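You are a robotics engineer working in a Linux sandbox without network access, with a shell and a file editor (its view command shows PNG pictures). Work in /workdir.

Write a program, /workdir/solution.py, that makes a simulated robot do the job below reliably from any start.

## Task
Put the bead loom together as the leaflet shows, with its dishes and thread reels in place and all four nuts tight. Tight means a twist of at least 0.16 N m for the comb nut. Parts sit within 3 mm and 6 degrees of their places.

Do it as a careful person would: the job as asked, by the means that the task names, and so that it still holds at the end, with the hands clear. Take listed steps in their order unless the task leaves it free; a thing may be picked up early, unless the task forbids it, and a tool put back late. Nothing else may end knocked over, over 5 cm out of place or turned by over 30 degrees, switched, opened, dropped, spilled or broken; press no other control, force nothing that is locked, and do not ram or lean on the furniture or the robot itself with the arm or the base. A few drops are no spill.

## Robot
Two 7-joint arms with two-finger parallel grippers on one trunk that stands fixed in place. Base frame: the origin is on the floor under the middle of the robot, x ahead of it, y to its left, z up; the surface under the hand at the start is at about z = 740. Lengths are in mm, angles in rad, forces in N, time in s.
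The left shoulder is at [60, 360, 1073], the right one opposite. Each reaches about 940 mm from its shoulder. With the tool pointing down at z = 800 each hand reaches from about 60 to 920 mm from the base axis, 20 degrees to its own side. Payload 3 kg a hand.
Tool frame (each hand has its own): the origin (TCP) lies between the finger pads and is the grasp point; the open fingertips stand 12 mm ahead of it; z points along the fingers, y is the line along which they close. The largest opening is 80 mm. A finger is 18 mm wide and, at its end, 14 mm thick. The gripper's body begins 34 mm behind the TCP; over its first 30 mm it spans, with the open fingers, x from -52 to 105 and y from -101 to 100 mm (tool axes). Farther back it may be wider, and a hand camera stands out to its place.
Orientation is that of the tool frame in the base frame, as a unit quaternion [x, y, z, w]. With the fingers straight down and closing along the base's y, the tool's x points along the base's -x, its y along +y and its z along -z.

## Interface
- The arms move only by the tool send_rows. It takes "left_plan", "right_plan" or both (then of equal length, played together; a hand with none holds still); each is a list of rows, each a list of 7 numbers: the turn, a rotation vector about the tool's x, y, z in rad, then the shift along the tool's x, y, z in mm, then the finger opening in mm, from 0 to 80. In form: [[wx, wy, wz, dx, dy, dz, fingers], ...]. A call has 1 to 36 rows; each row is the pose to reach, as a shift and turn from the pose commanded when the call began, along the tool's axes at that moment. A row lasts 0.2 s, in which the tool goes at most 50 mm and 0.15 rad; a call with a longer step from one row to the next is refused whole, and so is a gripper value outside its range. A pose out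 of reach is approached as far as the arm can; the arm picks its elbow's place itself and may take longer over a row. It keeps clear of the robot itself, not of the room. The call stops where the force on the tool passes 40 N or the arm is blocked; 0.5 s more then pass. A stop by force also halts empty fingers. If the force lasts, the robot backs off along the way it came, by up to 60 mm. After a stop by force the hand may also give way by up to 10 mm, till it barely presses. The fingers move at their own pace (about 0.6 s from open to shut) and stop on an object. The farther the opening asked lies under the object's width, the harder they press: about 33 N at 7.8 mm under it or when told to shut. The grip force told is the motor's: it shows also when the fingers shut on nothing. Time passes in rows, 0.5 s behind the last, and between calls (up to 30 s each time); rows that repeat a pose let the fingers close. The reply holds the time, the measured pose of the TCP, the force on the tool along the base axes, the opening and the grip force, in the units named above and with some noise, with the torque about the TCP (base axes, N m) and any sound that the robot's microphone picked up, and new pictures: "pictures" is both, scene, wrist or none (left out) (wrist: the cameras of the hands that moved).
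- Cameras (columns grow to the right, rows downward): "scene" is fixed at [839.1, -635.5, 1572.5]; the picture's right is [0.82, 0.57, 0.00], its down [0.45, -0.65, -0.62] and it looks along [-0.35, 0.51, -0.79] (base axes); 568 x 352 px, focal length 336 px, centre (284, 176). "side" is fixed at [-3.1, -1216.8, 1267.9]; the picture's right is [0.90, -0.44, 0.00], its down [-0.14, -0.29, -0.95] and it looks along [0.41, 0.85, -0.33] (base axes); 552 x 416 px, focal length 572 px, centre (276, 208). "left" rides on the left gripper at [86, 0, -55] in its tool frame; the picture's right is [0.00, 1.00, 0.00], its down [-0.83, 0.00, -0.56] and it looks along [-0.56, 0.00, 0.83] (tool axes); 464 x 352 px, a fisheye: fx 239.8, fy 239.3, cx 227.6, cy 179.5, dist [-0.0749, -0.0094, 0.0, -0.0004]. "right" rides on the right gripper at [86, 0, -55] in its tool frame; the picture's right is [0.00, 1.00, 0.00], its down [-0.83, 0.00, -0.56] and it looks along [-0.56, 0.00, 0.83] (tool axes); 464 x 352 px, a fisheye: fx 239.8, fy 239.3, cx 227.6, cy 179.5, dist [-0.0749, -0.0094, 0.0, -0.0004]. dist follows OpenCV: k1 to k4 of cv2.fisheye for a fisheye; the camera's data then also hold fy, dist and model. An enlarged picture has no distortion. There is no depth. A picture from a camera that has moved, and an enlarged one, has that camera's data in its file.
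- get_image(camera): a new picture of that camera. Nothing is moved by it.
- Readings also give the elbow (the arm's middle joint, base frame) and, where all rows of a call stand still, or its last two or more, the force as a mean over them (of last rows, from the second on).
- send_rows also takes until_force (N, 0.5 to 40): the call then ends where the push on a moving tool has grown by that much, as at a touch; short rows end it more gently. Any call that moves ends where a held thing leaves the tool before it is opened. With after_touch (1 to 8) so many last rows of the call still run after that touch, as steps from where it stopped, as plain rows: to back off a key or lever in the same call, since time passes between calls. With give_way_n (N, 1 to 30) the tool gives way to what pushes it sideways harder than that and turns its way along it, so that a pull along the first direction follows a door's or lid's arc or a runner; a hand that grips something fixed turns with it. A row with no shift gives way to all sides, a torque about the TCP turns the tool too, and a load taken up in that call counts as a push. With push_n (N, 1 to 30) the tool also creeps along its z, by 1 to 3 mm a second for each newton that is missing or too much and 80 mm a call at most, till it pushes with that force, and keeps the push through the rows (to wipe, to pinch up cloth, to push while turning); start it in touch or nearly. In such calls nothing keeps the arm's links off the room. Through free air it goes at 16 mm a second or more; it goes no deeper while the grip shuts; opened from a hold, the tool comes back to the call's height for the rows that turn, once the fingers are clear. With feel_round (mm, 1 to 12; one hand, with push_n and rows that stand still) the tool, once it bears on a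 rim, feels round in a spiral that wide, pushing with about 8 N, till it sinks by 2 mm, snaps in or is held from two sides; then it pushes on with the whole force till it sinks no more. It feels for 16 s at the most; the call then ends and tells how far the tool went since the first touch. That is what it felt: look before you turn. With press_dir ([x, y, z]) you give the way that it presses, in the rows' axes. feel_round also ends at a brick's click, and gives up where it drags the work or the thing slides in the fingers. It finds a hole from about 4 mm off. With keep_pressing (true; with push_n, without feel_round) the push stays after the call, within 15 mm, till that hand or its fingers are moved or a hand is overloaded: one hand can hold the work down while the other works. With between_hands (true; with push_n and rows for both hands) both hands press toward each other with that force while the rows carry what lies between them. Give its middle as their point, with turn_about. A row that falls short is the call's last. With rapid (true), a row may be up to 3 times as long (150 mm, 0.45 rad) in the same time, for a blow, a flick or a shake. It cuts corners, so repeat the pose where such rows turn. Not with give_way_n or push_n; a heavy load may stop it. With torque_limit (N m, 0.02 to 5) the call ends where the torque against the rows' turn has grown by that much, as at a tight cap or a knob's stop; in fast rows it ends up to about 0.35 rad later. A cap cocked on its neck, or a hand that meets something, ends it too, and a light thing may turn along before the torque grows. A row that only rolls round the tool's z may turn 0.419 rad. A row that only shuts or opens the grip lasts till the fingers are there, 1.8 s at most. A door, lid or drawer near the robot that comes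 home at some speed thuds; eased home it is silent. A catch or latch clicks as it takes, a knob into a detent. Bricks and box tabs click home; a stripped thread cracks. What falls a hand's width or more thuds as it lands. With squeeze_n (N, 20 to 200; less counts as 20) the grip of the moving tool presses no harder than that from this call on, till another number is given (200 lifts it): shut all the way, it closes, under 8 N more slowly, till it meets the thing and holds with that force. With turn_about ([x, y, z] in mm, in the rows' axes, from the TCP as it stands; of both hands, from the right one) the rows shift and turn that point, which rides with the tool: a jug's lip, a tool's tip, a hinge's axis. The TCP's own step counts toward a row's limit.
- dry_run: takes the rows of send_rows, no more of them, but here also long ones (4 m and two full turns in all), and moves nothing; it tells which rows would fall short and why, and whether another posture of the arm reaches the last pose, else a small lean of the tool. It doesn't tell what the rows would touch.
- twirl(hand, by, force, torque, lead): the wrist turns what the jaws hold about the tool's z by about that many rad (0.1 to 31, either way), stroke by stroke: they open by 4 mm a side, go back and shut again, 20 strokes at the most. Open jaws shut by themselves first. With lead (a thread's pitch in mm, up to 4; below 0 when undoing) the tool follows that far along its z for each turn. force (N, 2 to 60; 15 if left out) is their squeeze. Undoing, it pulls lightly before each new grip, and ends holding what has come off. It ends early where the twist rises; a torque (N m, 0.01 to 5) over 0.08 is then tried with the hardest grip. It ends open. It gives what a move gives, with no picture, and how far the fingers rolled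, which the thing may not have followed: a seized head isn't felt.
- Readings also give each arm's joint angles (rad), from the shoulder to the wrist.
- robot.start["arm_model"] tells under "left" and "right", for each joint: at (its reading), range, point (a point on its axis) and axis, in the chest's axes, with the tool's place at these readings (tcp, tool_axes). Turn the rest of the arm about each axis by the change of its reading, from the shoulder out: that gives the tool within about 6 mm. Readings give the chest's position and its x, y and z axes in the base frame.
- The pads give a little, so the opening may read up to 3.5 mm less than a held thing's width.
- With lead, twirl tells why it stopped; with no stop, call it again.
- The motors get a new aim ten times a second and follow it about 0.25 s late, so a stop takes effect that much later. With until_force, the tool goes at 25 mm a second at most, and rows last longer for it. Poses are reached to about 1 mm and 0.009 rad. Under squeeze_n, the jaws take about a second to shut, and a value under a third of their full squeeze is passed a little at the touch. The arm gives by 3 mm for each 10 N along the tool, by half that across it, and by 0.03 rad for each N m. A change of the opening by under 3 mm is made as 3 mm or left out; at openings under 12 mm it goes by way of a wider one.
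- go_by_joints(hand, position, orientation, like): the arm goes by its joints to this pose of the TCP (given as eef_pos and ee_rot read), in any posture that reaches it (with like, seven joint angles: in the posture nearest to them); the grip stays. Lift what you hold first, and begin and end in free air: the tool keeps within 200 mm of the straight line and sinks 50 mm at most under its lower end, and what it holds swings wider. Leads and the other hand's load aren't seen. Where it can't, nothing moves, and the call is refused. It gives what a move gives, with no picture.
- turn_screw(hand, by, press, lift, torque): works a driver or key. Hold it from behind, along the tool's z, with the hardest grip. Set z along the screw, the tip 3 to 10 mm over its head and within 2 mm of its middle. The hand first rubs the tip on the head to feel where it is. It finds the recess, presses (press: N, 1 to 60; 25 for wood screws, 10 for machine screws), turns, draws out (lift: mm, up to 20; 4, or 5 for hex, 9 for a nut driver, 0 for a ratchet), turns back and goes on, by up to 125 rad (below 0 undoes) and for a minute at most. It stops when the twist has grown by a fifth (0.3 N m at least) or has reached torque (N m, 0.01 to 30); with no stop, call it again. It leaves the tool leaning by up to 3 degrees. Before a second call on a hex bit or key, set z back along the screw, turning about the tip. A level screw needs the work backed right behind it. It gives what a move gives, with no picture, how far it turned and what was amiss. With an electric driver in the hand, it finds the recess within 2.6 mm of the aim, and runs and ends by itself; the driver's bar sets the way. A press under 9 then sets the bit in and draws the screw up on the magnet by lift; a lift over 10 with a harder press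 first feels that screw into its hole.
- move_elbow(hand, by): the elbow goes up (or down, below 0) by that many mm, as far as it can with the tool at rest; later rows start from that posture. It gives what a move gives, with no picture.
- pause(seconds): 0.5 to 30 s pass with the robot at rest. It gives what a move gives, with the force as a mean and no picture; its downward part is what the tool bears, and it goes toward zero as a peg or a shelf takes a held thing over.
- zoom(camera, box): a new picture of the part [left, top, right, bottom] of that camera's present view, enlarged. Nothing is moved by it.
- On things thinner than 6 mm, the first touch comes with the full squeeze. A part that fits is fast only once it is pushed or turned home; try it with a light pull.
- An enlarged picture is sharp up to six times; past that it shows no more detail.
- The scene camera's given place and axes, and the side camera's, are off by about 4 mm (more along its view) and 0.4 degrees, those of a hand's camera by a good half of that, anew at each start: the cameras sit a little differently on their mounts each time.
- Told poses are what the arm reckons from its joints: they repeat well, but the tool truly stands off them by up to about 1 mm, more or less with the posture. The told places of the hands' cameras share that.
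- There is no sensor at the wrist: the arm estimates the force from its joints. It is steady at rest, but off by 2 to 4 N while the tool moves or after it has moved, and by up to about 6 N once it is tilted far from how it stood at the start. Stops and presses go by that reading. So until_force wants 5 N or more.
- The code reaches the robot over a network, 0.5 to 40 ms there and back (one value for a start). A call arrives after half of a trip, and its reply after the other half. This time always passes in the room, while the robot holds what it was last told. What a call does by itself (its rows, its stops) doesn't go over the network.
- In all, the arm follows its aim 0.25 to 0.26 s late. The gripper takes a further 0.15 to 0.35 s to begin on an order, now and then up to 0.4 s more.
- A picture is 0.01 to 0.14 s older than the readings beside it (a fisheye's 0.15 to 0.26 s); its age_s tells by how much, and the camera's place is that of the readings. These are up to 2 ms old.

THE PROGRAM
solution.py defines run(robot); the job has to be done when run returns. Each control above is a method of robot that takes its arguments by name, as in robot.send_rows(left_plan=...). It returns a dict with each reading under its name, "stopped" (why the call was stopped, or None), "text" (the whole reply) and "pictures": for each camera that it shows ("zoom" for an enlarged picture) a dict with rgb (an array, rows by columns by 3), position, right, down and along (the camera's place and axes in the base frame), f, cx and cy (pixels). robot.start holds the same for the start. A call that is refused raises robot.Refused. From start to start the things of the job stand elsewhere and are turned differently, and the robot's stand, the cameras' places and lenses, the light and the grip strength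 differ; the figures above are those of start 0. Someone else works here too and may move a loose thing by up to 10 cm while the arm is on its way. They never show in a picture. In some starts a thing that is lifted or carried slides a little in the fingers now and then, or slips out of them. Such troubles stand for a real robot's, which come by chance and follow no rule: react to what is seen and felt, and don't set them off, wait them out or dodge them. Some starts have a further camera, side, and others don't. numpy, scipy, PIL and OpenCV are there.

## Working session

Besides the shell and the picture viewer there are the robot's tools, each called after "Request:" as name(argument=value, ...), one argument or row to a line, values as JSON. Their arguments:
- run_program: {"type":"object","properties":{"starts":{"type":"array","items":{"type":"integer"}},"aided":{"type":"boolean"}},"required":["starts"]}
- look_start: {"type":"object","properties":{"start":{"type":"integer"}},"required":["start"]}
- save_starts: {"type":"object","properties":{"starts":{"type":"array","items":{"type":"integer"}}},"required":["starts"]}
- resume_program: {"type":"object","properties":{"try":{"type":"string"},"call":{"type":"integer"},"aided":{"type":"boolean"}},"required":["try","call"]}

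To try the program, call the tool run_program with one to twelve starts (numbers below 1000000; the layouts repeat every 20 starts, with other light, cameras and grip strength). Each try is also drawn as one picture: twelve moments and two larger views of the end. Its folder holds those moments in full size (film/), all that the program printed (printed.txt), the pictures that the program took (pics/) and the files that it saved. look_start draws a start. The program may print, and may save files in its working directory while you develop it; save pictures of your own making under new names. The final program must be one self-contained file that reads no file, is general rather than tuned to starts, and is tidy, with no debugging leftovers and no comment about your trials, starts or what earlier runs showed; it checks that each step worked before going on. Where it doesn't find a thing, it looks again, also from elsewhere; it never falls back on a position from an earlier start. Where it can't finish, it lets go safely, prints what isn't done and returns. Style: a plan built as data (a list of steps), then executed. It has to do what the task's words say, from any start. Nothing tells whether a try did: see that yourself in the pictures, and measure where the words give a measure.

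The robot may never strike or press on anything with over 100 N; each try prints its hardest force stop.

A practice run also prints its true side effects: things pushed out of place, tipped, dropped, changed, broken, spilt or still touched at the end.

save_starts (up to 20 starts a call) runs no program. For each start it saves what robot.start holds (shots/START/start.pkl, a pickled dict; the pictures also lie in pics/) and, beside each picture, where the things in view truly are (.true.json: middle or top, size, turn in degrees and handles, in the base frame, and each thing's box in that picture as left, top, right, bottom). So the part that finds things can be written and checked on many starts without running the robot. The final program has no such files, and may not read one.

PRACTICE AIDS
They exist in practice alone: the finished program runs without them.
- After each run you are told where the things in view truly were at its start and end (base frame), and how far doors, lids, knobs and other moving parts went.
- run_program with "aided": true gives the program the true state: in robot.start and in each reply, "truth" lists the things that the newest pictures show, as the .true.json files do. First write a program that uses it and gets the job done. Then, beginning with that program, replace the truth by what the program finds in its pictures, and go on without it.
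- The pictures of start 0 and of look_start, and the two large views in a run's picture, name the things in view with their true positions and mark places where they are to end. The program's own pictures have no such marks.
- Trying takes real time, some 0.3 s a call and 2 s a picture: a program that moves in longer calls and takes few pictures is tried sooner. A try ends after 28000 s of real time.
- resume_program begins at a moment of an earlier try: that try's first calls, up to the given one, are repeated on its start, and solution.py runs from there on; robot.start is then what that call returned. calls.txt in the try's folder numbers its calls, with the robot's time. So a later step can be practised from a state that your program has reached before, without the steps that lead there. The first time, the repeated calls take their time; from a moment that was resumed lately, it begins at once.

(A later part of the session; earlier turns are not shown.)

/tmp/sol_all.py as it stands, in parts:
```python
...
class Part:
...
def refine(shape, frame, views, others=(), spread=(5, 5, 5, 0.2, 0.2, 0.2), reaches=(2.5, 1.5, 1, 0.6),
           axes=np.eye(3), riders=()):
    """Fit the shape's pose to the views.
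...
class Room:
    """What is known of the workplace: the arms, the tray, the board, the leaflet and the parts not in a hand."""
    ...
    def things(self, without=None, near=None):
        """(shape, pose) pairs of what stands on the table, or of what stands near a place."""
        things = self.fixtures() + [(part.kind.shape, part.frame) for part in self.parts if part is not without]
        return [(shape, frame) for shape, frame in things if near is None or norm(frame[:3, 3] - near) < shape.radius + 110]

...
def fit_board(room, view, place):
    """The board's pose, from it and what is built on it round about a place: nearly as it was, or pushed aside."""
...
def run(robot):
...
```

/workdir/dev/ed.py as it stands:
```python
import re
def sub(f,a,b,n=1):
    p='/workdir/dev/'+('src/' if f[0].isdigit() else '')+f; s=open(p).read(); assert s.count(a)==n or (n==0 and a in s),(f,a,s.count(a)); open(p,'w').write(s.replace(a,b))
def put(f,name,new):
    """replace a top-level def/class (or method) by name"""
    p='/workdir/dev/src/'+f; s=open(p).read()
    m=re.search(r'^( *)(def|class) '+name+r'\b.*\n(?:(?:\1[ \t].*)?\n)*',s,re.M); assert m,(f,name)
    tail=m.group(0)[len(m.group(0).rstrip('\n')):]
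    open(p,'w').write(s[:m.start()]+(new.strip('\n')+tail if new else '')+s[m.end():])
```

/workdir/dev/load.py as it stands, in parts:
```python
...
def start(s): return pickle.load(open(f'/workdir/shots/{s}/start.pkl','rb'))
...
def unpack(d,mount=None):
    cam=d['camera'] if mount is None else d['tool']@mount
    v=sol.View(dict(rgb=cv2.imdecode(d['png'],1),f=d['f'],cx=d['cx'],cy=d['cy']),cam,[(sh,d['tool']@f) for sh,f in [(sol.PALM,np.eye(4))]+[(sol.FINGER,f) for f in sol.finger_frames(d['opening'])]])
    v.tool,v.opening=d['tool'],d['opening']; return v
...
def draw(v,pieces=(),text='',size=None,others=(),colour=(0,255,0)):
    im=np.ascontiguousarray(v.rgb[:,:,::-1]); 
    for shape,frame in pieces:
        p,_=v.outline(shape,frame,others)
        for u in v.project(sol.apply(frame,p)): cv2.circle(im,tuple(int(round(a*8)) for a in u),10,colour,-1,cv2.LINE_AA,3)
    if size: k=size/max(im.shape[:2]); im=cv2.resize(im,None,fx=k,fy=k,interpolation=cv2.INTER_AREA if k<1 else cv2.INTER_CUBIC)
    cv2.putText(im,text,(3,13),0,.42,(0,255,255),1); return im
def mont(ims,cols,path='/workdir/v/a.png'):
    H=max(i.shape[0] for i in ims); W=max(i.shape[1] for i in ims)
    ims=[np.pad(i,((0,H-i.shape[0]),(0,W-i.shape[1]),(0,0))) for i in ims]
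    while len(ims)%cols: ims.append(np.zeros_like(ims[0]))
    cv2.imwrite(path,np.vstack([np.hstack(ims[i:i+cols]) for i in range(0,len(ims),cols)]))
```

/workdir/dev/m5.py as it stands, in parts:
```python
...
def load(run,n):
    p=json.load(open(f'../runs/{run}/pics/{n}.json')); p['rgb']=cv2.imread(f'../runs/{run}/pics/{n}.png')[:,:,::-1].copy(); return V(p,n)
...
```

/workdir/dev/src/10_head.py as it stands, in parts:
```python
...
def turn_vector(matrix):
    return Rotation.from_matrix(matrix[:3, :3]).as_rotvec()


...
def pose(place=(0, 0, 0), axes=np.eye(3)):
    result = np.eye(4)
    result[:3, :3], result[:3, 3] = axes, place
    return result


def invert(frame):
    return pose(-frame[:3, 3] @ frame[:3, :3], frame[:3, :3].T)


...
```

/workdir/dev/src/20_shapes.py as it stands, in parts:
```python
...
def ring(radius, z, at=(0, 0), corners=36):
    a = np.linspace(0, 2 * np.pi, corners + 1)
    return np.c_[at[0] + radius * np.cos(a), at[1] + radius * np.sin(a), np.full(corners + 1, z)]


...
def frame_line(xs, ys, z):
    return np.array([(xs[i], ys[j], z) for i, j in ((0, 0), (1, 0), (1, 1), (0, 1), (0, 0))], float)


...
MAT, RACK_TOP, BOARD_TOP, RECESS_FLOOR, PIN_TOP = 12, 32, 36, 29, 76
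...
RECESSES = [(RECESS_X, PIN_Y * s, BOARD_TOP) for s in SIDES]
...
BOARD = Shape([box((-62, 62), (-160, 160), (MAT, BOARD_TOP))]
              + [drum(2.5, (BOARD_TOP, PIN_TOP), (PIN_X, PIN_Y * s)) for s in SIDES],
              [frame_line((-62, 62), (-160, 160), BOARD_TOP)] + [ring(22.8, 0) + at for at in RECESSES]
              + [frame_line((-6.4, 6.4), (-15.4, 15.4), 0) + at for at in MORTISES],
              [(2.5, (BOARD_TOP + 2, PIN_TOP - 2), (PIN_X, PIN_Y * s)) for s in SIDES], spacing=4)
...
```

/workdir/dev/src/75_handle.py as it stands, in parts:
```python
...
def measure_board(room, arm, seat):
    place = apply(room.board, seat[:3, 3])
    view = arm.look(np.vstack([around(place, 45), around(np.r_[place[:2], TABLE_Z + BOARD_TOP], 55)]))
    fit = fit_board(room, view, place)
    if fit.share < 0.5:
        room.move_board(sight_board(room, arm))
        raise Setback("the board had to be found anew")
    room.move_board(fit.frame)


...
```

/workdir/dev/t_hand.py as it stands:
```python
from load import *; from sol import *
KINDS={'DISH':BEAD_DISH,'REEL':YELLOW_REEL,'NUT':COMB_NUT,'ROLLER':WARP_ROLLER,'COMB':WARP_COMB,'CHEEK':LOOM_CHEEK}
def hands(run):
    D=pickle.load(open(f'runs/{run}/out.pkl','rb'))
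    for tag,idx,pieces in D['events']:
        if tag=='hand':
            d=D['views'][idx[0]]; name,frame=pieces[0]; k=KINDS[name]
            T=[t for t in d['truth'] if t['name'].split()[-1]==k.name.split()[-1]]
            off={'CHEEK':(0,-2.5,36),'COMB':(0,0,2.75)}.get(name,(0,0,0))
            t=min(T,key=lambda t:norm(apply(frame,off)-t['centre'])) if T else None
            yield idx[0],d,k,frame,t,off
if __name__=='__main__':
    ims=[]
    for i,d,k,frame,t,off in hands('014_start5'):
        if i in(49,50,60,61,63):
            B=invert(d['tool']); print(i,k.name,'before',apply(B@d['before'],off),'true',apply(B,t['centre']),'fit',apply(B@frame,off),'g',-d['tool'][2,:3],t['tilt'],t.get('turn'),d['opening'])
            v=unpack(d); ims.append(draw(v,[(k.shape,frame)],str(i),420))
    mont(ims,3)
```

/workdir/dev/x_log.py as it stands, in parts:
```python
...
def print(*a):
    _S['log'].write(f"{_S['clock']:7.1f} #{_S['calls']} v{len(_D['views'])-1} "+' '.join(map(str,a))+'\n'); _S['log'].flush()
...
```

```bash
cd /workdir/dev; cat > t_board.py <<'E'
from t_hand import *
import glob,time
from multiprocessing import Pool
class R: pass
def one(run):
    D=pickle.load(open(f'runs/{run}/out.pkl','rb')); s=int(run.split('start')[1]); r=R(); r.start=start(s); room=Room(r); out=[]; held=None
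    for tag,idx,pieces in D['events']:
        if tag=='cal': room.tray=room.board=first=pieces[0][1]
        if tag=='hand': held=(KINDS[pieces[0][0]].shape,pieces[0][1],idx[0])
        if tag=='tray':
            d=D['views'][idx[0]]; v=unpack(d); old=pieces[0][1]
            room.parts=[Part(KINDS[n],room.board@invert(old)@f,True) for n,f in pieces[1:]]
            if held[2]==idx[0]-1: v.blockers.append(held[:2]); place=held[1][:3,3]-Z*40
            else: place=d['tool'][:3,3]-50*Z
            f=fit_board(room,v,place); p=invert(room.board)@pose(place); room.board=f.frame
            e=(f.frame@p)[:3,3]-(first@p)[:3,3]; out.append(f"{e[0]:.1f},{e[1]:.1f},{e[2]:.1f}/{np.degrees(turn_vector(f.frame))[2]:.1f}/{f.share:.2f}")
    return run+' '+' '.join(out)
with Pool(2) as p:
    for r in p.map(one,['014_start5','014_start4','014_start11','014_start12']): print(r)
E
time OMP_NUM_THREADS=1 python t_board.py; cat t_id3.py | head -30
```

```text
014_start5 0.1,-0.1,0.5/0.2/0.74 -0.0,-0.2,-0.0/0.1/0.83 0.7,-0.5,-0.1/0.1/0.80 4.0,-1.4,0.1/-0.4/0.81 3.0,-0.4,-0.3/-0.3/0.74 5.3,-1.2,0.0/-0.4/0.82 5.0,-0.4,0.0/-0.4/0.86 1.5,-1.3,-0.0/-0.5/0.87 1.7,-1.3,0.0/-0.5/0.88 1.7,-0.1,-0.0/-0.5/0.85 4.5,-0.8,0.3/-0.4/0.78 1.7,-0.8,-0.1/-0.4/0.78 4.8,-0.2,0.0/-0.4/0.65 2.0,-0.9,0.5/-0.4/0.66 4.8,-1.3,-0.3/-0.3/0.64 4.7,-1.5,-0.0/-0.3/0.65 4.6,-0.2,-0.2/-0.3/0.74 1.8,-1.3,0.2/-0.4/0.70 1.9,-0.4,0.3/-0.3/0.73
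014_start4 -0.1,0.4,-0.1/0.2/0.75 -1.1,0.3,0.2/0.2/0.85 -1.3,0.4,0.4/0.1/0.90 -0.7,0.9,0.4/0.1/0.72 -0.1,5.3,-0.0/0.2/0.86 0.3,5.6,-0.0/0.2/0.80 -0.8,0.6,-0.0/0.1/0.88 -1.0,0.8,0.0/0.1/0.88 -0.7,1.0,-0.4/0.1/0.85 -0.9,0.8,-0.2/0.1/0.84 -0.5,0.8,0.1/0.1/0.74 -0.3,0.6,0.6/0.2/0.65
014_start11 -0.6,-0.2,0.3/0.0/0.88 -0.7,0.5,0.0/-0.0/0.78 0.2,0.0,-0.3/-0.0/0.84 -0.4,0.1,0.3/-0.6/0.82 1.3,0.3,-0.0/-0.6/0.63 -0.0,0.2,-0.0/0.0/0.88 0.0,0.2,-0.0/0.0/0.88 0.0,0.2,0.0/0.0/0.86 -0.2,0.3,-0.5/-0.0/0.80 0.2,0.2,-0.0/-0.0/0.74 0.0,0.3,-0.6/0.0/0.77 -0.0,0.1,0.9/0.1/0.66 -0.2,0.3,-0.4/0.2/0.75 0.2,0.1,-0.6/0.1/0.77 -0.9,-0.0,1.2/0.1/0.71 0.1,0.0,0.2/-0.0/0.70 0.0,0.5,-0.4/-0.0/0.70
014_start12 -0.1,0.6,0.6/0.2/0.78 -0.2,0.8,0.0/0.1/0.84 0.4,0.1,0.2/0.1/0.75 0.4,-0.1,-0.2/0.2/0.83 0.7,0.2,-0.0/0.2/0.87 0.8,0.2,-0.0/0.2/0.87 0.1,-0.2,-0.0/0.2/0.88 0.1,0.2,0.0/0.2/0.88 1.0,0.3,-0.5/0.1/0.83 -0.3,0.0,-0.2/0.2/0.80 0.9,0.6,0.3/0.3/0.74 0.2,-0.3,-0.7/0.2/0.81 0.8,0.4,0.1/0.2/0.74 1.1,-0.3,-0.5/0.2/0.77 1.5,-0.1,-0.1/0.3/0.73 0.3,0.0,-0.6/0.3/0.78 0.3,-0.5,-0.2/0.2/0.75
from t_id import *
KK=[BEAD_DISH,YELLOW_REEL,GREEN_REEL,COMB_NUT]
def one(s):
    o=col(s); res=[]; rng=np.random.default_rng(s)
    for i,t in enumerate(o['truth']):
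        ks=[k for k in (0,1) if f'thing_{i}_{k}' in o]
        if not ks: continue
        n=o[f'thing_{i}_{ks[0]}']['arm']; m,T=cal[s,n]
        views=[unpack(o[f'thing_{i}_{k}'],m) for k in ks]
        c=np.array(t['centre']); spot=c+rng.uniform(-14,14,3)
        others=[(sh,f) for sh,f in fixed(T) if norm(f[:3,3]-c)<sh.radius+70]
        t0=time.time(); kind,f=identify(KK,views,others,spot,(740,752))
        e=f.frame[:3,3]-c; tl=np.degrees(angle(f.frame[:3,2],Z))
        res.append((s,t['name'],kind and kind.name,t['tilt'],round(tl,1),e,round(f.share,2),round(time.time()-t0,1),f.frame))
    return res
if __name__=='__main__':
    with Pool(2) as p: R=sum(p.map(one,[c for c in COL if c!=1]),[])
    for r in R:
        if r[1].split()[-1]!=(r[2] or 'x x').split()[-1] or abs(r[3]-r[4])>2.5 or norm(r[5])>1.7 or r[6]<.73: print(r[:8])
    pickle.dump([(r[0],r[2],r[8]) for r in R],open('dev/fits.pkl','wb'))
    E=np.array([r[5] for r in R]); print(len(R),E.mean(0),E.std(0),np.mean([r[7] for r in R]),[r[2][0] for r in R if 'reel' in r[1]])
real	0m9.946s
user	0m16.476s
sys	0m0.163s
```

```bash
cd /workdir/dev; grep -e " tray " -e confirm ../runs/014_start4/log.txt | sed -n 7,14p | cut -c1-150; rm -f ../v/a.png; python - <<'E'
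from t_hand import *
class R: pass
run='014_start4'; D=pickle.load(open(f'runs/{run}/out.pkl','rb')); r=R(); r.start=start(4); room=Room(r); ims=[]; n=0
for tag,idx,pieces in D['events']:
    if tag=='cal': room.tray=room.board=pieces[0][1]
    if tag=='hand': held=(KINDS[pieces[0][0]].shape,pieces[0][1],idx[0])
    if tag=='tray':
        n+=1
        if n in(5,6):
            d=D['views'][idx[0]]; v=unpack(d); old=pieces[0][1]
            room.parts=[Part(KINDS[n],room.board@invert(old)@f,True) for n,f in pieces[1:]]
            v.blockers.append(held[:2]); place=held[1][:3,3]-Z*40
            f=fit_board(room,v,place); k=refine(BOARD,old,[v],room.things(near=place),(.1,.1,.1,1e-4,1e-4,1e-4))
            print(f.evidence,k.evidence,k.share,len(k.support))
            ims+=[draw(v,[(BOARD,old)],'old',520),draw(v,[(BOARD,f.frame)],'new',520)]
mont(ims,2)
E
```

```text
  423.5 #307 v61   tray [0.5  0.46 0.2 ] [-0.02  0.   -0.02] z 740.7 share 0.73
  437.4 #315 v62   confirm [-0.66  0.5  -0.43] [ 0.29 -0.29  0.02] 0.88 TRUE-err [-0.36  0.15  0.94] tilt 0
  461.4 #335 v66   tray [ 0.67  0.02 -0.72] [ 0.   -0.    0.03] z 740.0 share 0.79
  474.2 #345 v67   confirm [ 0.06 -0.51 -0.57] [0.41 0.   0.2 ] 0.86 TRUE-err [0.1  0.68 0.01] tilt 0
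  493.5 #365 v71   tray [ 0.35 -0.69  0.08] [0.   0.   0.03] z 740.1 share 0.88
  505.8 #375 v72   confirm [-0.08 -0.37 -0.78] [0.17 0.05 0.26] 0.86 TRUE-err [ 0.45 -0.17  0.09] tilt 0
  529.0 #396 v76   tray [-1.    0.47 -0.09] [-0. -0. -0.] z 740.0 share 0.88
  541.6 #406 v77   confirm [-0.41  0.79 -0.25] [ 0.24 -0.   -0.32] 0.86 TRUE-err [ 0.05  0.5  -0.01] tilt 0
3.3045572614133394 1.8172463559099536 0.6286459614918882 50
3.462729211446369 3.4559171256847936 0.87830915753601 49
```

View /workdir/v/a.png

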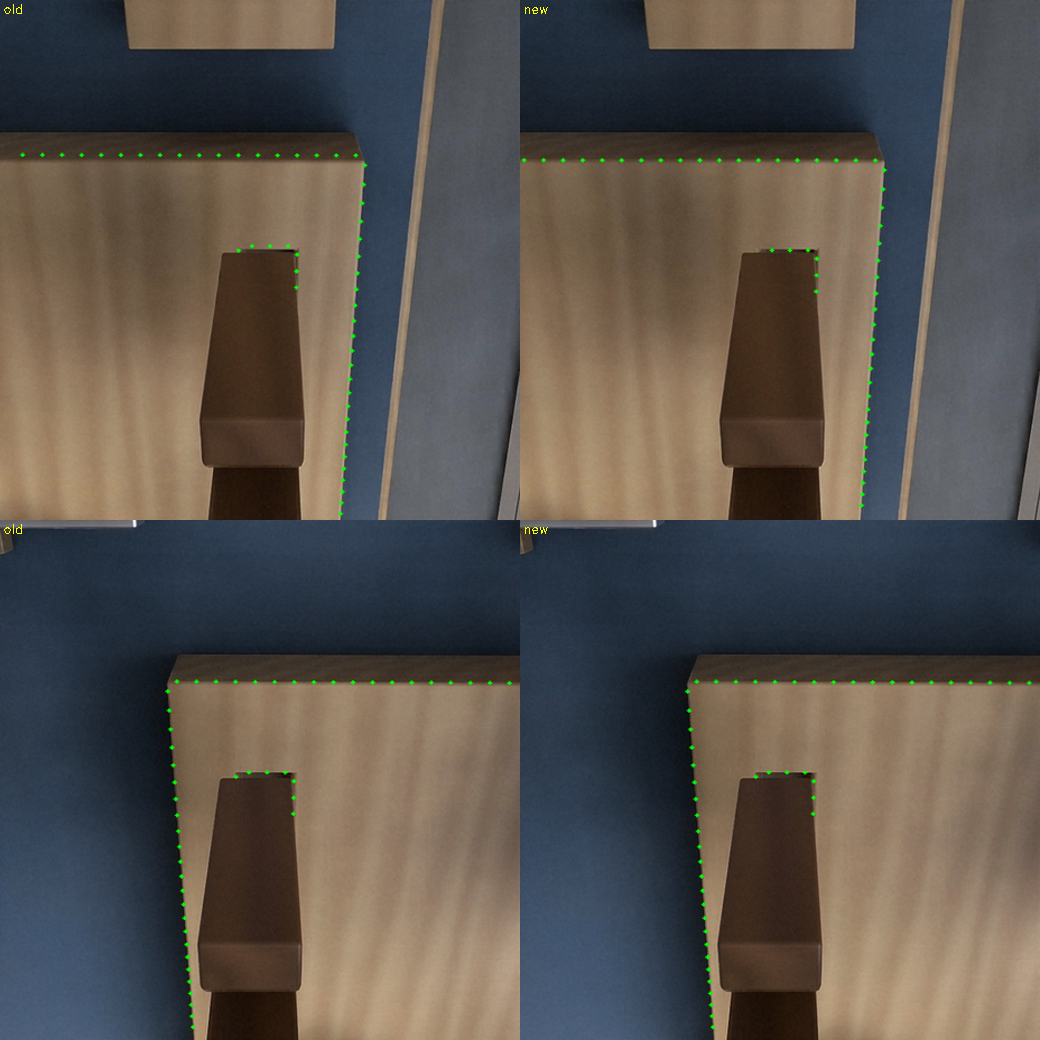

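```bash
cd /workdir/dev; python - <<'E'
from ed import *
sub('20_shapes.py','[frame_line((-62, 62), (-160, 160), BOARD_TOP)] + [ring(22.8, 0) + at for at in RECESSES]','[frame_line((-62, 62), (-160, 160), z) for z in (MAT, BOARD_TOP)] + [ring(22.8, 0) + at for at in RECESSES]')
sub('75_handle.py','TABLE_Z + BOARD_TOP], 55)','TABLE_Z + BOARD_TOP], 75)')
E
OMP_NUM_THREADS=1 python t_board.py; cat t_id.py | head -20; sed -i 's/^        others=.*/        others=[(TRAY,T),(BOARD,T)]+[(k.shape,T@p) for k,p in RACKED if norm((T@p)[:3,3]-c)<k.shape.radius+110]/; s/(740,752))/(736,752))/' t_id3.py; time OMP_NUM_THREADS=1 python t_id3.py
```

```text
014_start5 0.1,-0.1,0.5/0.2/0.74 0.1,-0.1,-0.0/0.1/0.89 0.7,-0.5,-0.1/0.1/0.80 4.0,-1.4,0.1/-0.4/0.81 3.0,-0.4,-0.3/-0.3/0.74 5.3,-1.3,0.0/-0.4/0.84 5.0,-0.8,-0.1/-0.4/0.77 1.5,-1.3,-0.0/-0.5/0.87 1.7,-1.3,0.0/-0.5/0.88 1.7,-0.1,0.0/-0.5/0.87 4.5,-0.8,0.3/-0.4/0.78 1.7,-0.8,-0.1/-0.4/0.75 4.9,-0.2,-0.1/-0.4/0.66 2.1,-0.9,0.5/-0.4/0.67 4.8,-1.3,-0.3/-0.3/0.64 4.7,-1.5,-0.1/-0.3/0.65 4.7,-0.2,-0.2/-0.3/0.73 1.8,-1.3,0.3/-0.4/0.71 1.9,-0.4,0.3/-0.3/0.74
014_start4 -0.0,0.4,-0.1/0.2/0.83 -1.0,0.3,0.2/0.2/0.90 -1.3,0.4,0.4/0.1/0.90 -0.7,0.9,0.4/0.1/0.72 -0.0,0.9,0.0/0.1/0.79 0.3,0.2,0.0/0.1/0.88 -0.8,-4.2,-0.0/0.1/0.60 -1.0,0.7,0.0/0.1/0.88 -0.7,1.0,-0.4/0.1/0.84 -0.9,0.8,-0.2/0.1/0.82 -0.5,0.8,0.2/0.1/0.74 -0.3,0.6,0.6/0.1/0.65
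014_start11 -0.3,-0.1,0.0/-0.0/0.85 -0.7,0.5,0.1/-0.0/0.78 0.2,0.0,-0.3/-0.0/0.84 -0.4,0.1,0.3/-0.6/0.82 -0.3,5.0,0.0/-0.0/0.61 -0.0,0.2,-0.0/0.0/0.88 0.0,0.2,-0.0/0.0/0.83 0.0,0.2,0.0/0.0/0.87 -0.2,0.3,-0.5/-0.0/0.80 0.2,0.2,-0.0/-0.0/0.75 0.0,0.3,-0.6/0.0/0.77 -0.0,0.1,0.9/0.1/0.66 -0.2,0.3,-0.5/0.2/0.75 0.2,0.1,-0.6/0.1/0.77 -0.8,-0.1,1.2/0.1/0.70 0.1,0.0,0.3/-0.0/0.69 0.0,0.5,-0.4/-0.0/0.70
014_start12 0.5,0.2,-0.0/0.2/0.72 0.4,0.4,0.1/0.1/0.80 0.3,0.1,0.3/0.2/0.76 0.4,-0.1,-0.2/0.2/0.82 0.7,0.2,-0.0/0.2/0.87 0.8,0.2,-0.0/0.2/0.74 0.1,0.5,0.0/0.1/0.77 0.1,0.2,-0.0/0.2/0.87 1.0,0.3,-0.5/0.1/0.83 -0.3,0.0,-0.2/0.2/0.80 0.9,0.6,0.3/0.3/0.74 0.2,-0.3,-0.7/0.2/0.81 1.0,0.3,-0.1/0.2/0.74 1.1,-0.4,-0.6/0.2/0.78 1.5,-0.1,-0.1/0.3/0.72 0.3,0.0,-0.6/0.3/0.79 0.3,-0.5,-0.2/0.2/0.75
from load import *; from sol import *
import time
from multiprocessing import Pool
cal=pickle.load(open('dev/cal.pkl','rb'))
def leanings(up_to, step=rad(15)):
    return [turn(Z * a) @ turn(Y * tilt) for tilt in np.arange(0, up_to + 0.01, step)
            for a in np.linspace(0, 2 * np.pi, max(1, round(2 * np.pi * np.sin(tilt) / step)), endpoint=False)]
K={'dish':(DISH,np.pi),'reel':(REEL,np.pi/2),'nut':(NUT,np.pi)}
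def fixed(T):
    o=[(TRAY,T)]
    for s in SIDES:
        for y in RACK_YS: o.append((CHEEK,T@pose((RACK_X,s*y,RACK_TOP),np.diag([-s,-s,1.]))))
        o.append((ROLLER,T@pose((CRADLE_X,s*ROLLER_Y,32),turn(Y*np.pi/2))))
    return o
def one(s):
    o=col(s); res=[]; rng=np.random.default_rng(s)
    for i,t in enumerate(o['truth']):
        ks=[k for k in KS if f'thing_{i}_{k}' in o]
        if not ks: continue
        n=o[f'thing_{i}_{ks[0]}']['arm']; m,T=cal[s,n]
(0, 'comb nut', 'comb nut', 0, np.float64(0.0), array([-0.38,  1.15,  1.69]), np.float64(0.76), 6.4)
(4, 'comb nut', 'comb nut', 30, np.float64(29.8), array([ 0.07,  0.47, -1.68]), np.float64(0.75), 6.7)
(8, 'comb nut', 'comb nut', 50, np.float64(51.4), array([-1.22,  0.74,  1.46]), np.float64(0.77), 6.5)
(15, 'comb nut', 'comb nut', 0, np.float64(18.9), array([ 2.46,  0.42, -3.08]), np.float64(0.63), 5.9)
(17, 'bead dish', 'bead dish', 0, np.float64(0.0), array([-0.25, -0.86,  0.29]), np.float64(0.7), 5.7)
88 [0.02 0.23 0.18] [0.58 0.4  0.61] 6.388636363636365 ['y', 'g', 'y', 'g', 'y', 'g', 'y', 'g', 'y', 'g', 'y', 'g', 'y', 'g', 'y', 'g', 'y', 'g', 'y', 'g', 'y', 'g']
real	5m2.463s
user	9m15.113s
sys	0m3.844s
```

```bash
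cd /workdir/dev; rm -f ../v/a.png; python - <<'E'
from t_hand import *
class R: pass
ims=[]
for s,N in((4,7),(11,5)):
  run=f'014_start{s}'; D=pickle.load(open(f'runs/{run}/out.pkl','rb')); r=R(); r.start=start(s); room=Room(r); n=0
  for tag,idx,pieces in D['events']:
    if tag=='cal': room.tray=room.board=pieces[0][1]
    if tag=='hand': held=(KINDS[pieces[0][0]].shape,pieces[0][1],idx[0])
    if tag=='tray':
        n+=1
        if n==N:
            d=D['views'][idx[0]]; v=unpack(d); old=pieces[0][1]
            room.parts=[Part(KINDS[n],room.board@invert(old)@f,True) for n,f in pieces[1:]]
            v.blockers.append(held[:2]); place=held[1][:3,3]-Z*40
            f=fit_board(room,v,place); k=refine(BOARD,old,[v],room.things(near=place),(.1,.1,.1,1e-4,1e-4,1e-4))
            print(f.evidence,f.share,k.evidence,k.share,len(k.support))
            ims+=[draw(v,[(BOARD,old)],'old',420),draw(v,[(BOARD,f.frame)],'new',420)]
mont(ims,4)
E
```

```text
3.3760726967593855 0.881295081640695 3.3763774838526297 0.8813426989878252 46
2.6136606087035603 0.7127603445910209 2.4894429529673916 0.689458168715174 65
```

View /workdir/v/a.png

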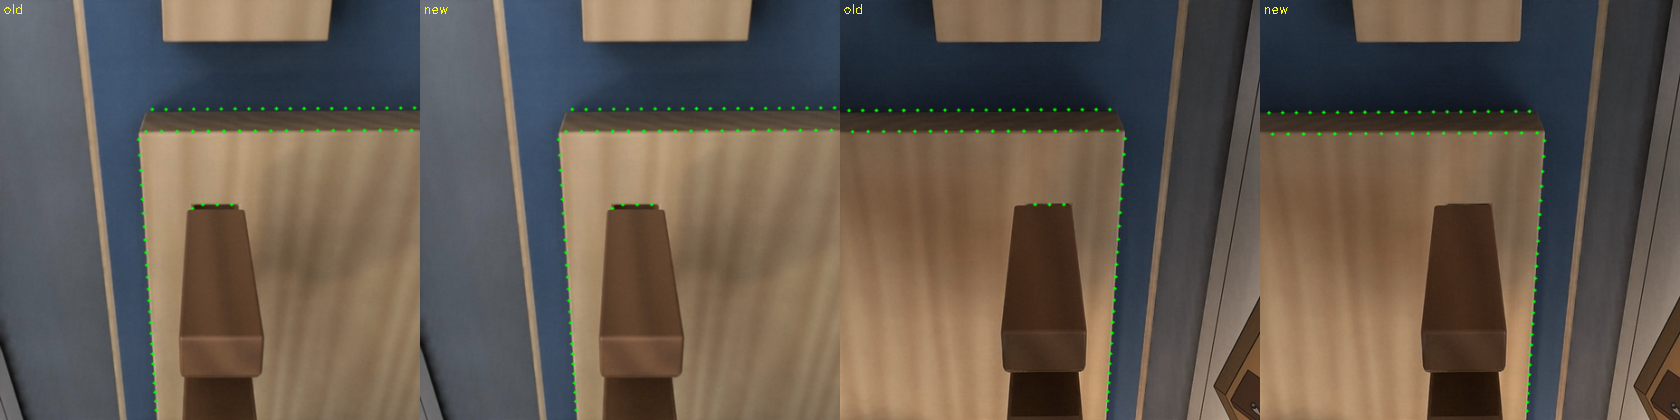

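```bash
cd /workdir/dev; wc -l src/*; cat src/10_head* src/20_shapes* src/25_kinds*
```

```text
   72 src/10_head.py
  175 src/20_shapes.py
   74 src/25_kinds.py
  216 src/30_vision.py
   94 src/35_find.py
  209 src/40_arm.py
  181 src/50_room.py
  159 src/60_survey.py
  132 src/70_choose.py
  200 src/75_handle.py
  208 src/80_plan.py
 1720 total
"""Put the bead loom together as its leaflet shows.

The job is the list PLAN.  For each step the part is found with a hand camera,
taken, measured again in the fingers, set into its seat under a force limit and
then checked by sight.  Lengths are mm, angles rad; poses are 4 x 4 matrices.
"""
import itertools
from collections import Counter
from dataclasses import dataclass, replace
from functools import cached_property, partial
from typing import Callable

import cv2
import numpy as np
from scipy.spatial import ConvexHull
from scipy.spatial.transform import Rotation

# ------------------------------------------------------------------ geometry

X, Y, Z = np.eye(3)
DOWN = np.diag([-1.0, 1.0, -1.0])  # tool pointing down, its camera towards the robot
rad = np.radians
norm = np.linalg.norm


def turn(vector):
    return cv2.Rodrigues(np.asarray(vector, float))[0]


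def turn_vector(matrix):
    return Rotation.from_matrix(matrix[:3, :3]).as_rotvec()


def unit(vector):
    return vector / (norm(vector, axis=-1, keepdims=True) + 1e-12)


def swing(a, b):
    """The shortest turn that takes direction a to direction b."""
    axis = np.cross(a, b)
    if norm(axis) < 1e-9:
        return np.eye(3) if a @ b > 0 else turn(np.pi * unit(np.cross(a, [0.6, 0.8, 0.01])))
    return turn(unit(axis) * np.arctan2(norm(axis), a @ b))


def angle(a, b):
    return np.arccos(np.clip(a @ b, -1, 1))


def pose(place=(0, 0, 0), axes=np.eye(3)):
    result = np.eye(4)
    result[:3, :3], result[:3, 3] = axes, place
    return result


def invert(frame):
    return pose(-frame[:3, 3] @ frame[:3, :3], frame[:3, :3].T)


def apply(frame, points):
    return np.asarray(points, float) @ frame[:3, :3].T + frame[:3, 3]


def shifted(frame, by):
    return pose(frame[:3, 3] + by, frame[:3, :3])


def nudged(frame, change):
    """The frame shifted by change[:3] and turned by change[3:], in its parent's axes."""
    return pose(frame[:3, 3] + change[:3], turn(change[3:]) @ frame[:3, :3])


# -------------------------------------------------------------------- shapes

def box(xs, ys, zs):
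    return np.array(list(itertools.product(xs, ys, zs)), float)


def ring(radius, z, at=(0, 0), corners=36):
    a = np.linspace(0, 2 * np.pi, corners + 1)
    return np.c_[at[0] + radius * np.cos(a), at[1] + radius * np.sin(a), np.full(corners + 1, z)]


def drum(radius, zs, at=(0, 0)):
    return np.vstack([ring(radius, z, at, 12)[1:] for z in zs])


def frame_line(xs, ys, z):
    return np.array([(xs[i], ys[j], z) for i, j in ((0, 0), (1, 0), (1, 1), (0, 1), (0, 0))], float)


def prism_lines(outline, depth):
    """All edges of the closed polygon `outline` drawn out by the vector `depth`."""
    outline = np.array(outline, float)
    return [outline, outline + depth] + [np.array([p, p + depth]) for p in outline[1:]]


def along_line(line, spacing):
    """Evenly spaced points of a polyline, and its direction at each."""
    steps = np.diff(line, axis=0)
    ends = np.cumsum(norm(steps, axis=1))
    count = max(1, round(ends[-1] / spacing))
    at = (np.arange(count) + 0.5) * ends[-1] / count
    i = np.searchsorted(ends, at)
    return line[i + 1] - unit(steps[i]) * (ends[i] - at)[:, None], unit(steps[i])


class Shape:
    """A rigid thing: convex solids for its bulk, lines and barrels for the edges a camera sees.

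    A barrel is an upright cylinder (radius, (z0, z1), (x, y)), whose outline depends on the eye.
    """

    def __init__(self, solids, lines=(), barrels=(), spacing=2.5, mesh=6):
        self.solids, self.mesh = [np.asarray(s, float) for s in solids], mesh
        self.corners = np.vstack(self.solids)
        self.radius = norm(self.corners, axis=1).max()
        faces = [np.unique(ConvexHull(s).equations.round(6), axis=0) for s in self.solids]
        self.faces = np.array([np.resize(f, (max(map(len, faces)), 4)) for f in faces])
        samples = [along_line(np.asarray(line, float), spacing) for line in lines]
        self.points = np.vstack([s[0] for s in samples] + [np.empty((0, 3))])
        self.tangents = np.vstack([s[1] for s in samples] + [np.empty((0, 3))])
        self.rungs = np.array([(*at, z, radius) for radius, (z0, z1), at in barrels
                               for z in np.arange(z0 + spacing / 2, z1, spacing)]).reshape(-1, 4)

    def contains(self, points, margin):
        """Which points (in the shape's frame) lie inside it or within `margin` of it."""
        return ((self.faces[:, :, :3] @ points.T + self.faces[:, :, 3:]).max(1) < margin).any(0)

    def hides(self, points, eye, margin=-0.25):
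        """Which points (in the shape's frame) have the shape between them and the eye."""
        near = points @ self.faces[:, :, :3].reshape(-1, 3).T + self.faces[:, :, 3].ravel() - margin
        near = near.reshape(len(points), *self.faces.shape[:2])
        drop = near - (self.faces[:, :, :3] @ eye + self.faces[:, :, 3] - margin)
        cut = near / np.where(np.abs(drop) < 1e-9, 1e-9, drop)
        enter = np.where(drop > -1e-9, cut, 0).max(2)
        leave = np.where(drop > -1e-9, 1, cut).min(2)
        return (np.maximum(enter, 0) < np.minimum(leave, 1)).any(1)

    def outline(self, eye):
        """Points and directions of the edges that face the eye, all in the shape's frame."""
        away = (eye - self.rungs[:, :3]) * [1, 1, 0]
        k = np.minimum(self.rungs[:, 3:] / (norm(away, axis=1, keepdims=True) + 1e-9), 1)
        front, side = unit(away) * k, np.cross(Z, unit(away)) * np.sqrt(1 - k * k)
        limbs = [self.rungs[:, :3] + self.rungs[:, 3:] * (front + s * side) for s in (1, -1)]
        points = np.vstack([self.points, *limbs])
        tangents = np.vstack([self.tangents, np.tile(Z, (2 * len(self.rungs), 1))])
        seen = ~self.hides(points, eye) & (np.abs((unit(eye - points) * tangents).sum(1)) < 0.96)
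        return points[seen], tangents[seen]

    @cached_property
    def skin(self):
        """Points spread over the surface, about `mesh` apart."""
        cloud = []
        for solid in self.solids:
            for a, b, c in solid[ConvexHull(solid).simplices]:
                n = int(max(norm(a - b), norm(b - c), norm(c - a)) / self.mesh * 1.5) + 1
                i, j = (k.ravel() / n for k in np.mgrid[:n + 1, :n + 1])
                cloud.append((a + np.outer(i, b - a) + np.outer(j, c - a))[i + j < 1.001])
        cloud = np.vstack(cloud)
        keep = np.unique((cloud / self.mesh).round(), axis=0, return_index=True)[1]
        return np.vstack([self.corners, cloud[keep]])


def turned(drums, rings, spacing=2.5):
    """A part turned on a lathe, from its drums (radius, (z0, z1)) and its rings (radius, z)."""
    return Shape([drum(*d) for d in drums], [ring(*r) for r in rings],
                 [(*d, (0, 0)) for d in drums], spacing)


SIDES = (-1, 1)

# The turned parts and the comb have their origin at their middle.
DISH = turned([(22, (-11, 11))], [(22, 11.05), (19, 11.05), (22, -10)], 3.5)
REEL = turned([(13.8, (-16.2, -13.1)), (13.1, (-13.1, 13.1)), (13.8, (13.1, 16.2))],
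              [(r, z * up) for r, z in ((13.8, 16.2), (13.8, 13.1), (4.15, 16.2)) for up in SIDES])
NUT = turned([(11.9, (-3, 7)), (7.5, (-7, -3))], [(11.4, 7), (11.5, -3), (7.5, -7), (3.1, 7), (3.1, -7)], 2)
ROLLER = turned([(12, (-35, 35)), (4, (-55, -35)), (4, (35, 55))],
                [(11.7, 35), (11.7, -35), (3.7, 55), (3.7, -55)], 3)
COMB = Shape([box((-54, 54), (-8, 8), (-6, 6)), box((-22, 22), (-3, 3), (6, 11.5))],
             prism_lines(frame_line((-54, 54), (-8, 8), -6), 12 * Z)
             + [ring(3.25, 6 * up, (42 * s, 0)) for s in SIDES for up in SIDES], spacing=3)

# The cheek's origin is the middle of its tenon's root; y runs from the slot towards the stud.
STUD_Y, STUD_TOP, SLOT_Y, SLOT_FLOOR, CHEEK_TOP, TENON = 13, 88, -17, 32, 66, 16
CHEEK_PROFILE = [(-30, 0), (-30, 48), (-23, 48), (-21.4, 46), (-21.4, 32), (-12.6, 32), (-12.6, 46), (-11, 48),
                 (-6, 48), (1, 66), (25, 66), (25, 0), (15, 0), (15, -16), (-15, -16), (-15, 0), (-30, 0)]
CHEEK = Shape([box((-6, 6), (-30, 25), (0, 32)), box((-6, 6), (-30, -21.4), (30, 48)),
               box((-6, 6), (-12.6, 25), (30, 48)), box((-6, 6), (-15, 15), (-TENON, 2)),
               np.vstack([box((-6, 6), (-6, 25), (47, 48)), box((-6, 6), (1, 25), (CHEEK_TOP,))]),
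               drum(2.5, (CHEEK_TOP, STUD_TOP), (0, STUD_Y))],
              prism_lines([(-6, y, z) for y, z in CHEEK_PROFILE], 12 * X) + [ring(1.7, STUD_TOP, (0, STUD_Y))],
              [(2.5, (CHEEK_TOP, STUD_TOP - 1), (0, STUD_Y))], 3)

# The tray, a mat with racks, and the loom's board, which lies loose on it, both have their frame on the
# table under the middle of the board, with x away from the robot and y to its left.
TABLE_Z, TABLE_FRONT = 740, -245
MAT, RACK_TOP, BOARD_TOP, RECESS_FLOOR, PIN_TOP = 12, 32, 36, 29, 76
TRAY_X, TRAY_Y = (-200, 80), (-370, 370)
MORTISE_X, MORTISE_Y, RECESS_X, PIN_X, PIN_Y = 42, 125, -22, 38, 34
RACK_X, RACK_YS, CRADLE_X, ROLLER_Y, COMB_Y = 35, (215, 315), -120, 255, 195
RECESSES = [(RECESS_X, PIN_Y * s, BOARD_TOP) for s in SIDES]
MORTISES = [(MORTISE_X * t, MORTISE_Y * s, BOARD_TOP) for s in SIDES for t in SIDES]
RACK_SLOTS = [(RACK_X, y * s, RACK_TOP) for s in SIDES for y in RACK_YS]
TRAY = Shape([box(TRAY_X, TRAY_Y, (0, MAT))]
             + [solid * [1, s, 1] for s in SIDES for solid in
                [box((15, 55), (181, 349), (MAT, RACK_TOP))]
                + [box((x - 4, x + 4), ys, (MAT, top)) for x in (-140, -100)
                   for ys, top in (((182, 208), 19), ((236, 274), 20), ((236, 242.5), 32), ((267.5, 274), 32))]])
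BOARD = Shape([box((-62, 62), (-160, 160), (MAT, BOARD_TOP))]
              + [drum(2.5, (BOARD_TOP, PIN_TOP), (PIN_X, PIN_Y * s)) for s in SIDES],
              [frame_line((-62, 62), (-160, 160), z) for z in (MAT, BOARD_TOP)] + [ring(22.8, 0) + at for at in RECESSES]
              + [frame_line((-6.4, 6.4), (-15.4, 15.4), 0) + at for at in MORTISES],
              [(2.5, (BOARD_TOP + 2, PIN_TOP - 2), (PIN_X, PIN_Y * s)) for s in SIDES], spacing=4)

# The leaflet, an A3 sheet on a stand; its frame lies under the middle of its lower edge.
SHEET, BORDER = (apply(pose(2 * Z, turn(-Y * rad(60))), frame_line(xs, (-y, y), 0))
                 for xs, y in (((0, 297), 210), ((7.5, 270), 200.7)))
LEAFLET = Shape([np.vstack([SHEET, box((0, 195), (-210, 210), (0,))])], [SHEET, BORDER], spacing=10)

# Room that the arms keep out of: the wall on the left, the table's clutter on the right and,
# until the leaflet is measured, all that lies behind the tray.
SURROUNDINGS = Shape([box((-400, 700), (600, 750), (0, 1500)), box((-250, 700), (-850, -570), (0, 220)),
                      box((160, 700), (-850, -485), (0, 270))])
BACKDROP = Shape([np.vstack([box((90, 700), (-600, 600), (0,)), box((235, 700), (-600, 600), (262,))])])

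# The hand in its tool frame.  FINGER is the one on the +y side, with its pad at y = 0.
PAD_HALF, PAD_FROM, PAD_TO = 8.75, -5.5, 12
FINGER = Shape([box((-PAD_HALF, PAD_HALF), (0, 14.5), (PAD_FROM, PAD_TO)),
                np.vstack([box((-9.5, 9.5), (8, 15), (PAD_FROM,)), box((-10.5, 10.5), (12, 26.5), (-24, -34))])],
               [[(x * PAD_HALF, y0, z0), (x * PAD_HALF, y1, z1)] for x in SIDES for y0, z0, y1, z1 in
                ((2.5, PAD_FROM, 7, PAD_FROM), (3, 9.75, 13, 9.75), (9.45, -4, 9.45, 8), (14.33, -4, 14.33, 8))],
               spacing=1.2, mesh=5)
PALM = Shape([np.vstack([box((-19, 19), (-96, 96), (-34,)), box((-21, 21), (-103, 103), (-42,)),
                         box((-32, 32), (-103, 103), (-103,))]),
              box((-53, -30), (-22, 22), (-82, -39)), drum(48, (-190, -100)), box((-35, 35), (-104, 104), (-142, -103))], mesh=11)
LENS = Shape([box((78, 112), (-15, 15), (-82, -43)),
              np.vstack([box((30,), (-6, 6), (-97, -84)), box((86,), (-6, 6), (-77, -64))])], mesh=12)
HAND_SKIN = np.vstack([PALM.skin, LENS.skin])
WRIST, LINK_SKIN = 207, np.vstack([-75 * Z, drum(66, (-45,)), drum(120, (100,))])
CAMERA = pose((86, 0, -55), turn(-0.5974 * Y) @ turn(Z * np.pi / 2))


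def finger_frames(opening):
    return [pose(Y * s * opening / 2, np.diag([s, s, 1.0])) for s in SIDES]


# ------------------------------------------------------------- kinds of part

def grid(*ranges):
    return np.stack(np.meshgrid(*ranges, indexing="ij"), -1).reshape(-1, len(ranges)).astype(float)


def span(reach, step):
    return np.arange(-round(reach / step), round(reach / step) + 1) * step


def leanings(up_to, step=rad(15)):
    """Turns that tip the z axis over, towards every side, by up to this angle."""
    return [turn(Z * a) @ turn(Y * tilt) for tilt in np.arange(0, up_to + 0.01, step)
            for a in np.linspace(0, 2 * np.pi, max(1, round(2 * np.pi * np.sin(tilt) / step)), endpoint=False)]


SPINS = np.array([pose(axes=turn(Z * a)) for a in rad(np.arange(0, 360, 15))])
EITHER_END = np.vstack([SPINS, SPINS @ pose(axes=turn(X * np.pi))])
EVERY_FACE = [turn(Z * a) @ swing(up, Z) for up in (X, -X, Y, -Y, Z, -Z) for a in rad(np.arange(0, 360, 6))]


class Grips:
    """The ways to hold a part across one of its widths: tool poses in the part's frame, and their costs.

    The fingers close through one of `points`, which then lies one of `depths` ahead of the TCP.
    The first point and the first depth are the best.
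    """

    def __init__(self, shape, width, points, depths, yaws=(0,), cost=0.0):
        self.width, frames, costs = width, [], []
        for (i, point), (j, depth) in itertools.product(enumerate(points), enumerate(depths)):
            for yaw, pitch, aside in grid(yaws, span(np.pi, rad(7.5))[1:], (0, -4, 4)):
                axes = turn(Z * yaw) @ turn(Y * pitch) @ DOWN
                tool = pose(point - axes @ [aside, 0, depth], axes)
                if not any(body.contains(apply(invert(tool), shape.skin), 3).any() for body in (PALM, LENS)):
                    frames.append(tool)
                    costs.append(cost + 0.1 * (i + j) + 0.06 * abs(aside))
        self.frames, self.costs = np.array(frames), np.array(costs)


@dataclass(eq=False)
class Kind:
    name: str
    shape: Shape
    twins: np.ndarray  # turns that leave the part looking the same
    attitudes: list  # the ways it may be found lying
    rests: list  # its axes that point up when it lies still; the seat's come first
    grips: list
    entry: float  # how far it slides into its seat
    tint: str = None

    @property
    def round(self):
        return len(self.twins) >= len(SPINS)


@dataclass(eq=False)
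class Part:
    kind: Kind
    frame: np.ndarray
    seated: bool = False


BEAD_DISH = Kind("bead dish", DISH, SPINS, leanings(np.pi), [Z, X, -X, -Z], [Grips(DISH, 44, [6 * Z], (7, 4))], 8)
YELLOW_REEL, GREEN_REEL = (Kind(tint + " reel", REEL, EITHER_END, leanings(np.pi / 2), [Z, -Z, X, -X],
                                [Grips(REEL, 26, [4 * Z, 0 * Z], (2, 7))], 40, tint) for tint in ("yellow", "green"))
LOOM_CHEEK = Kind("loom cheek", CHEEK, SPINS[:1], EVERY_FACE, [Z, X, -X, Y, -Y],
                  [Grips(CHEEK, 12, [(0, 11, 56), (0, 0, 24)], (4, 8), (-np.pi / 2, np.pi / 2)),
                   Grips(CHEEK, 55, [(0, -2.5, 24), (0, -2.5, 38)], (8,), (0, np.pi), 0.5)], TENON)
WARP_ROLLER = Kind("warp roller", ROLLER, EITHER_END, leanings(np.pi / 2, rad(6)), [X, -X, Z, -Z],
                   [Grips(ROLLER, 24, [0 * Z], (3, 7))], 16)
WARP_COMB = Kind("warp comb", COMB, SPINS[::12], EVERY_FACE, [Z, Y, -Y, -Z], [Grips(COMB, 16, [0 * Z], (7,))], 22)
COMB_NUT = Kind("comb nut", NUT, SPINS, leanings(np.pi), [Z, X, -X, -Z], [Grips(NUT, 23.5, [2 * Z], (6.5, 9))], 5)
```

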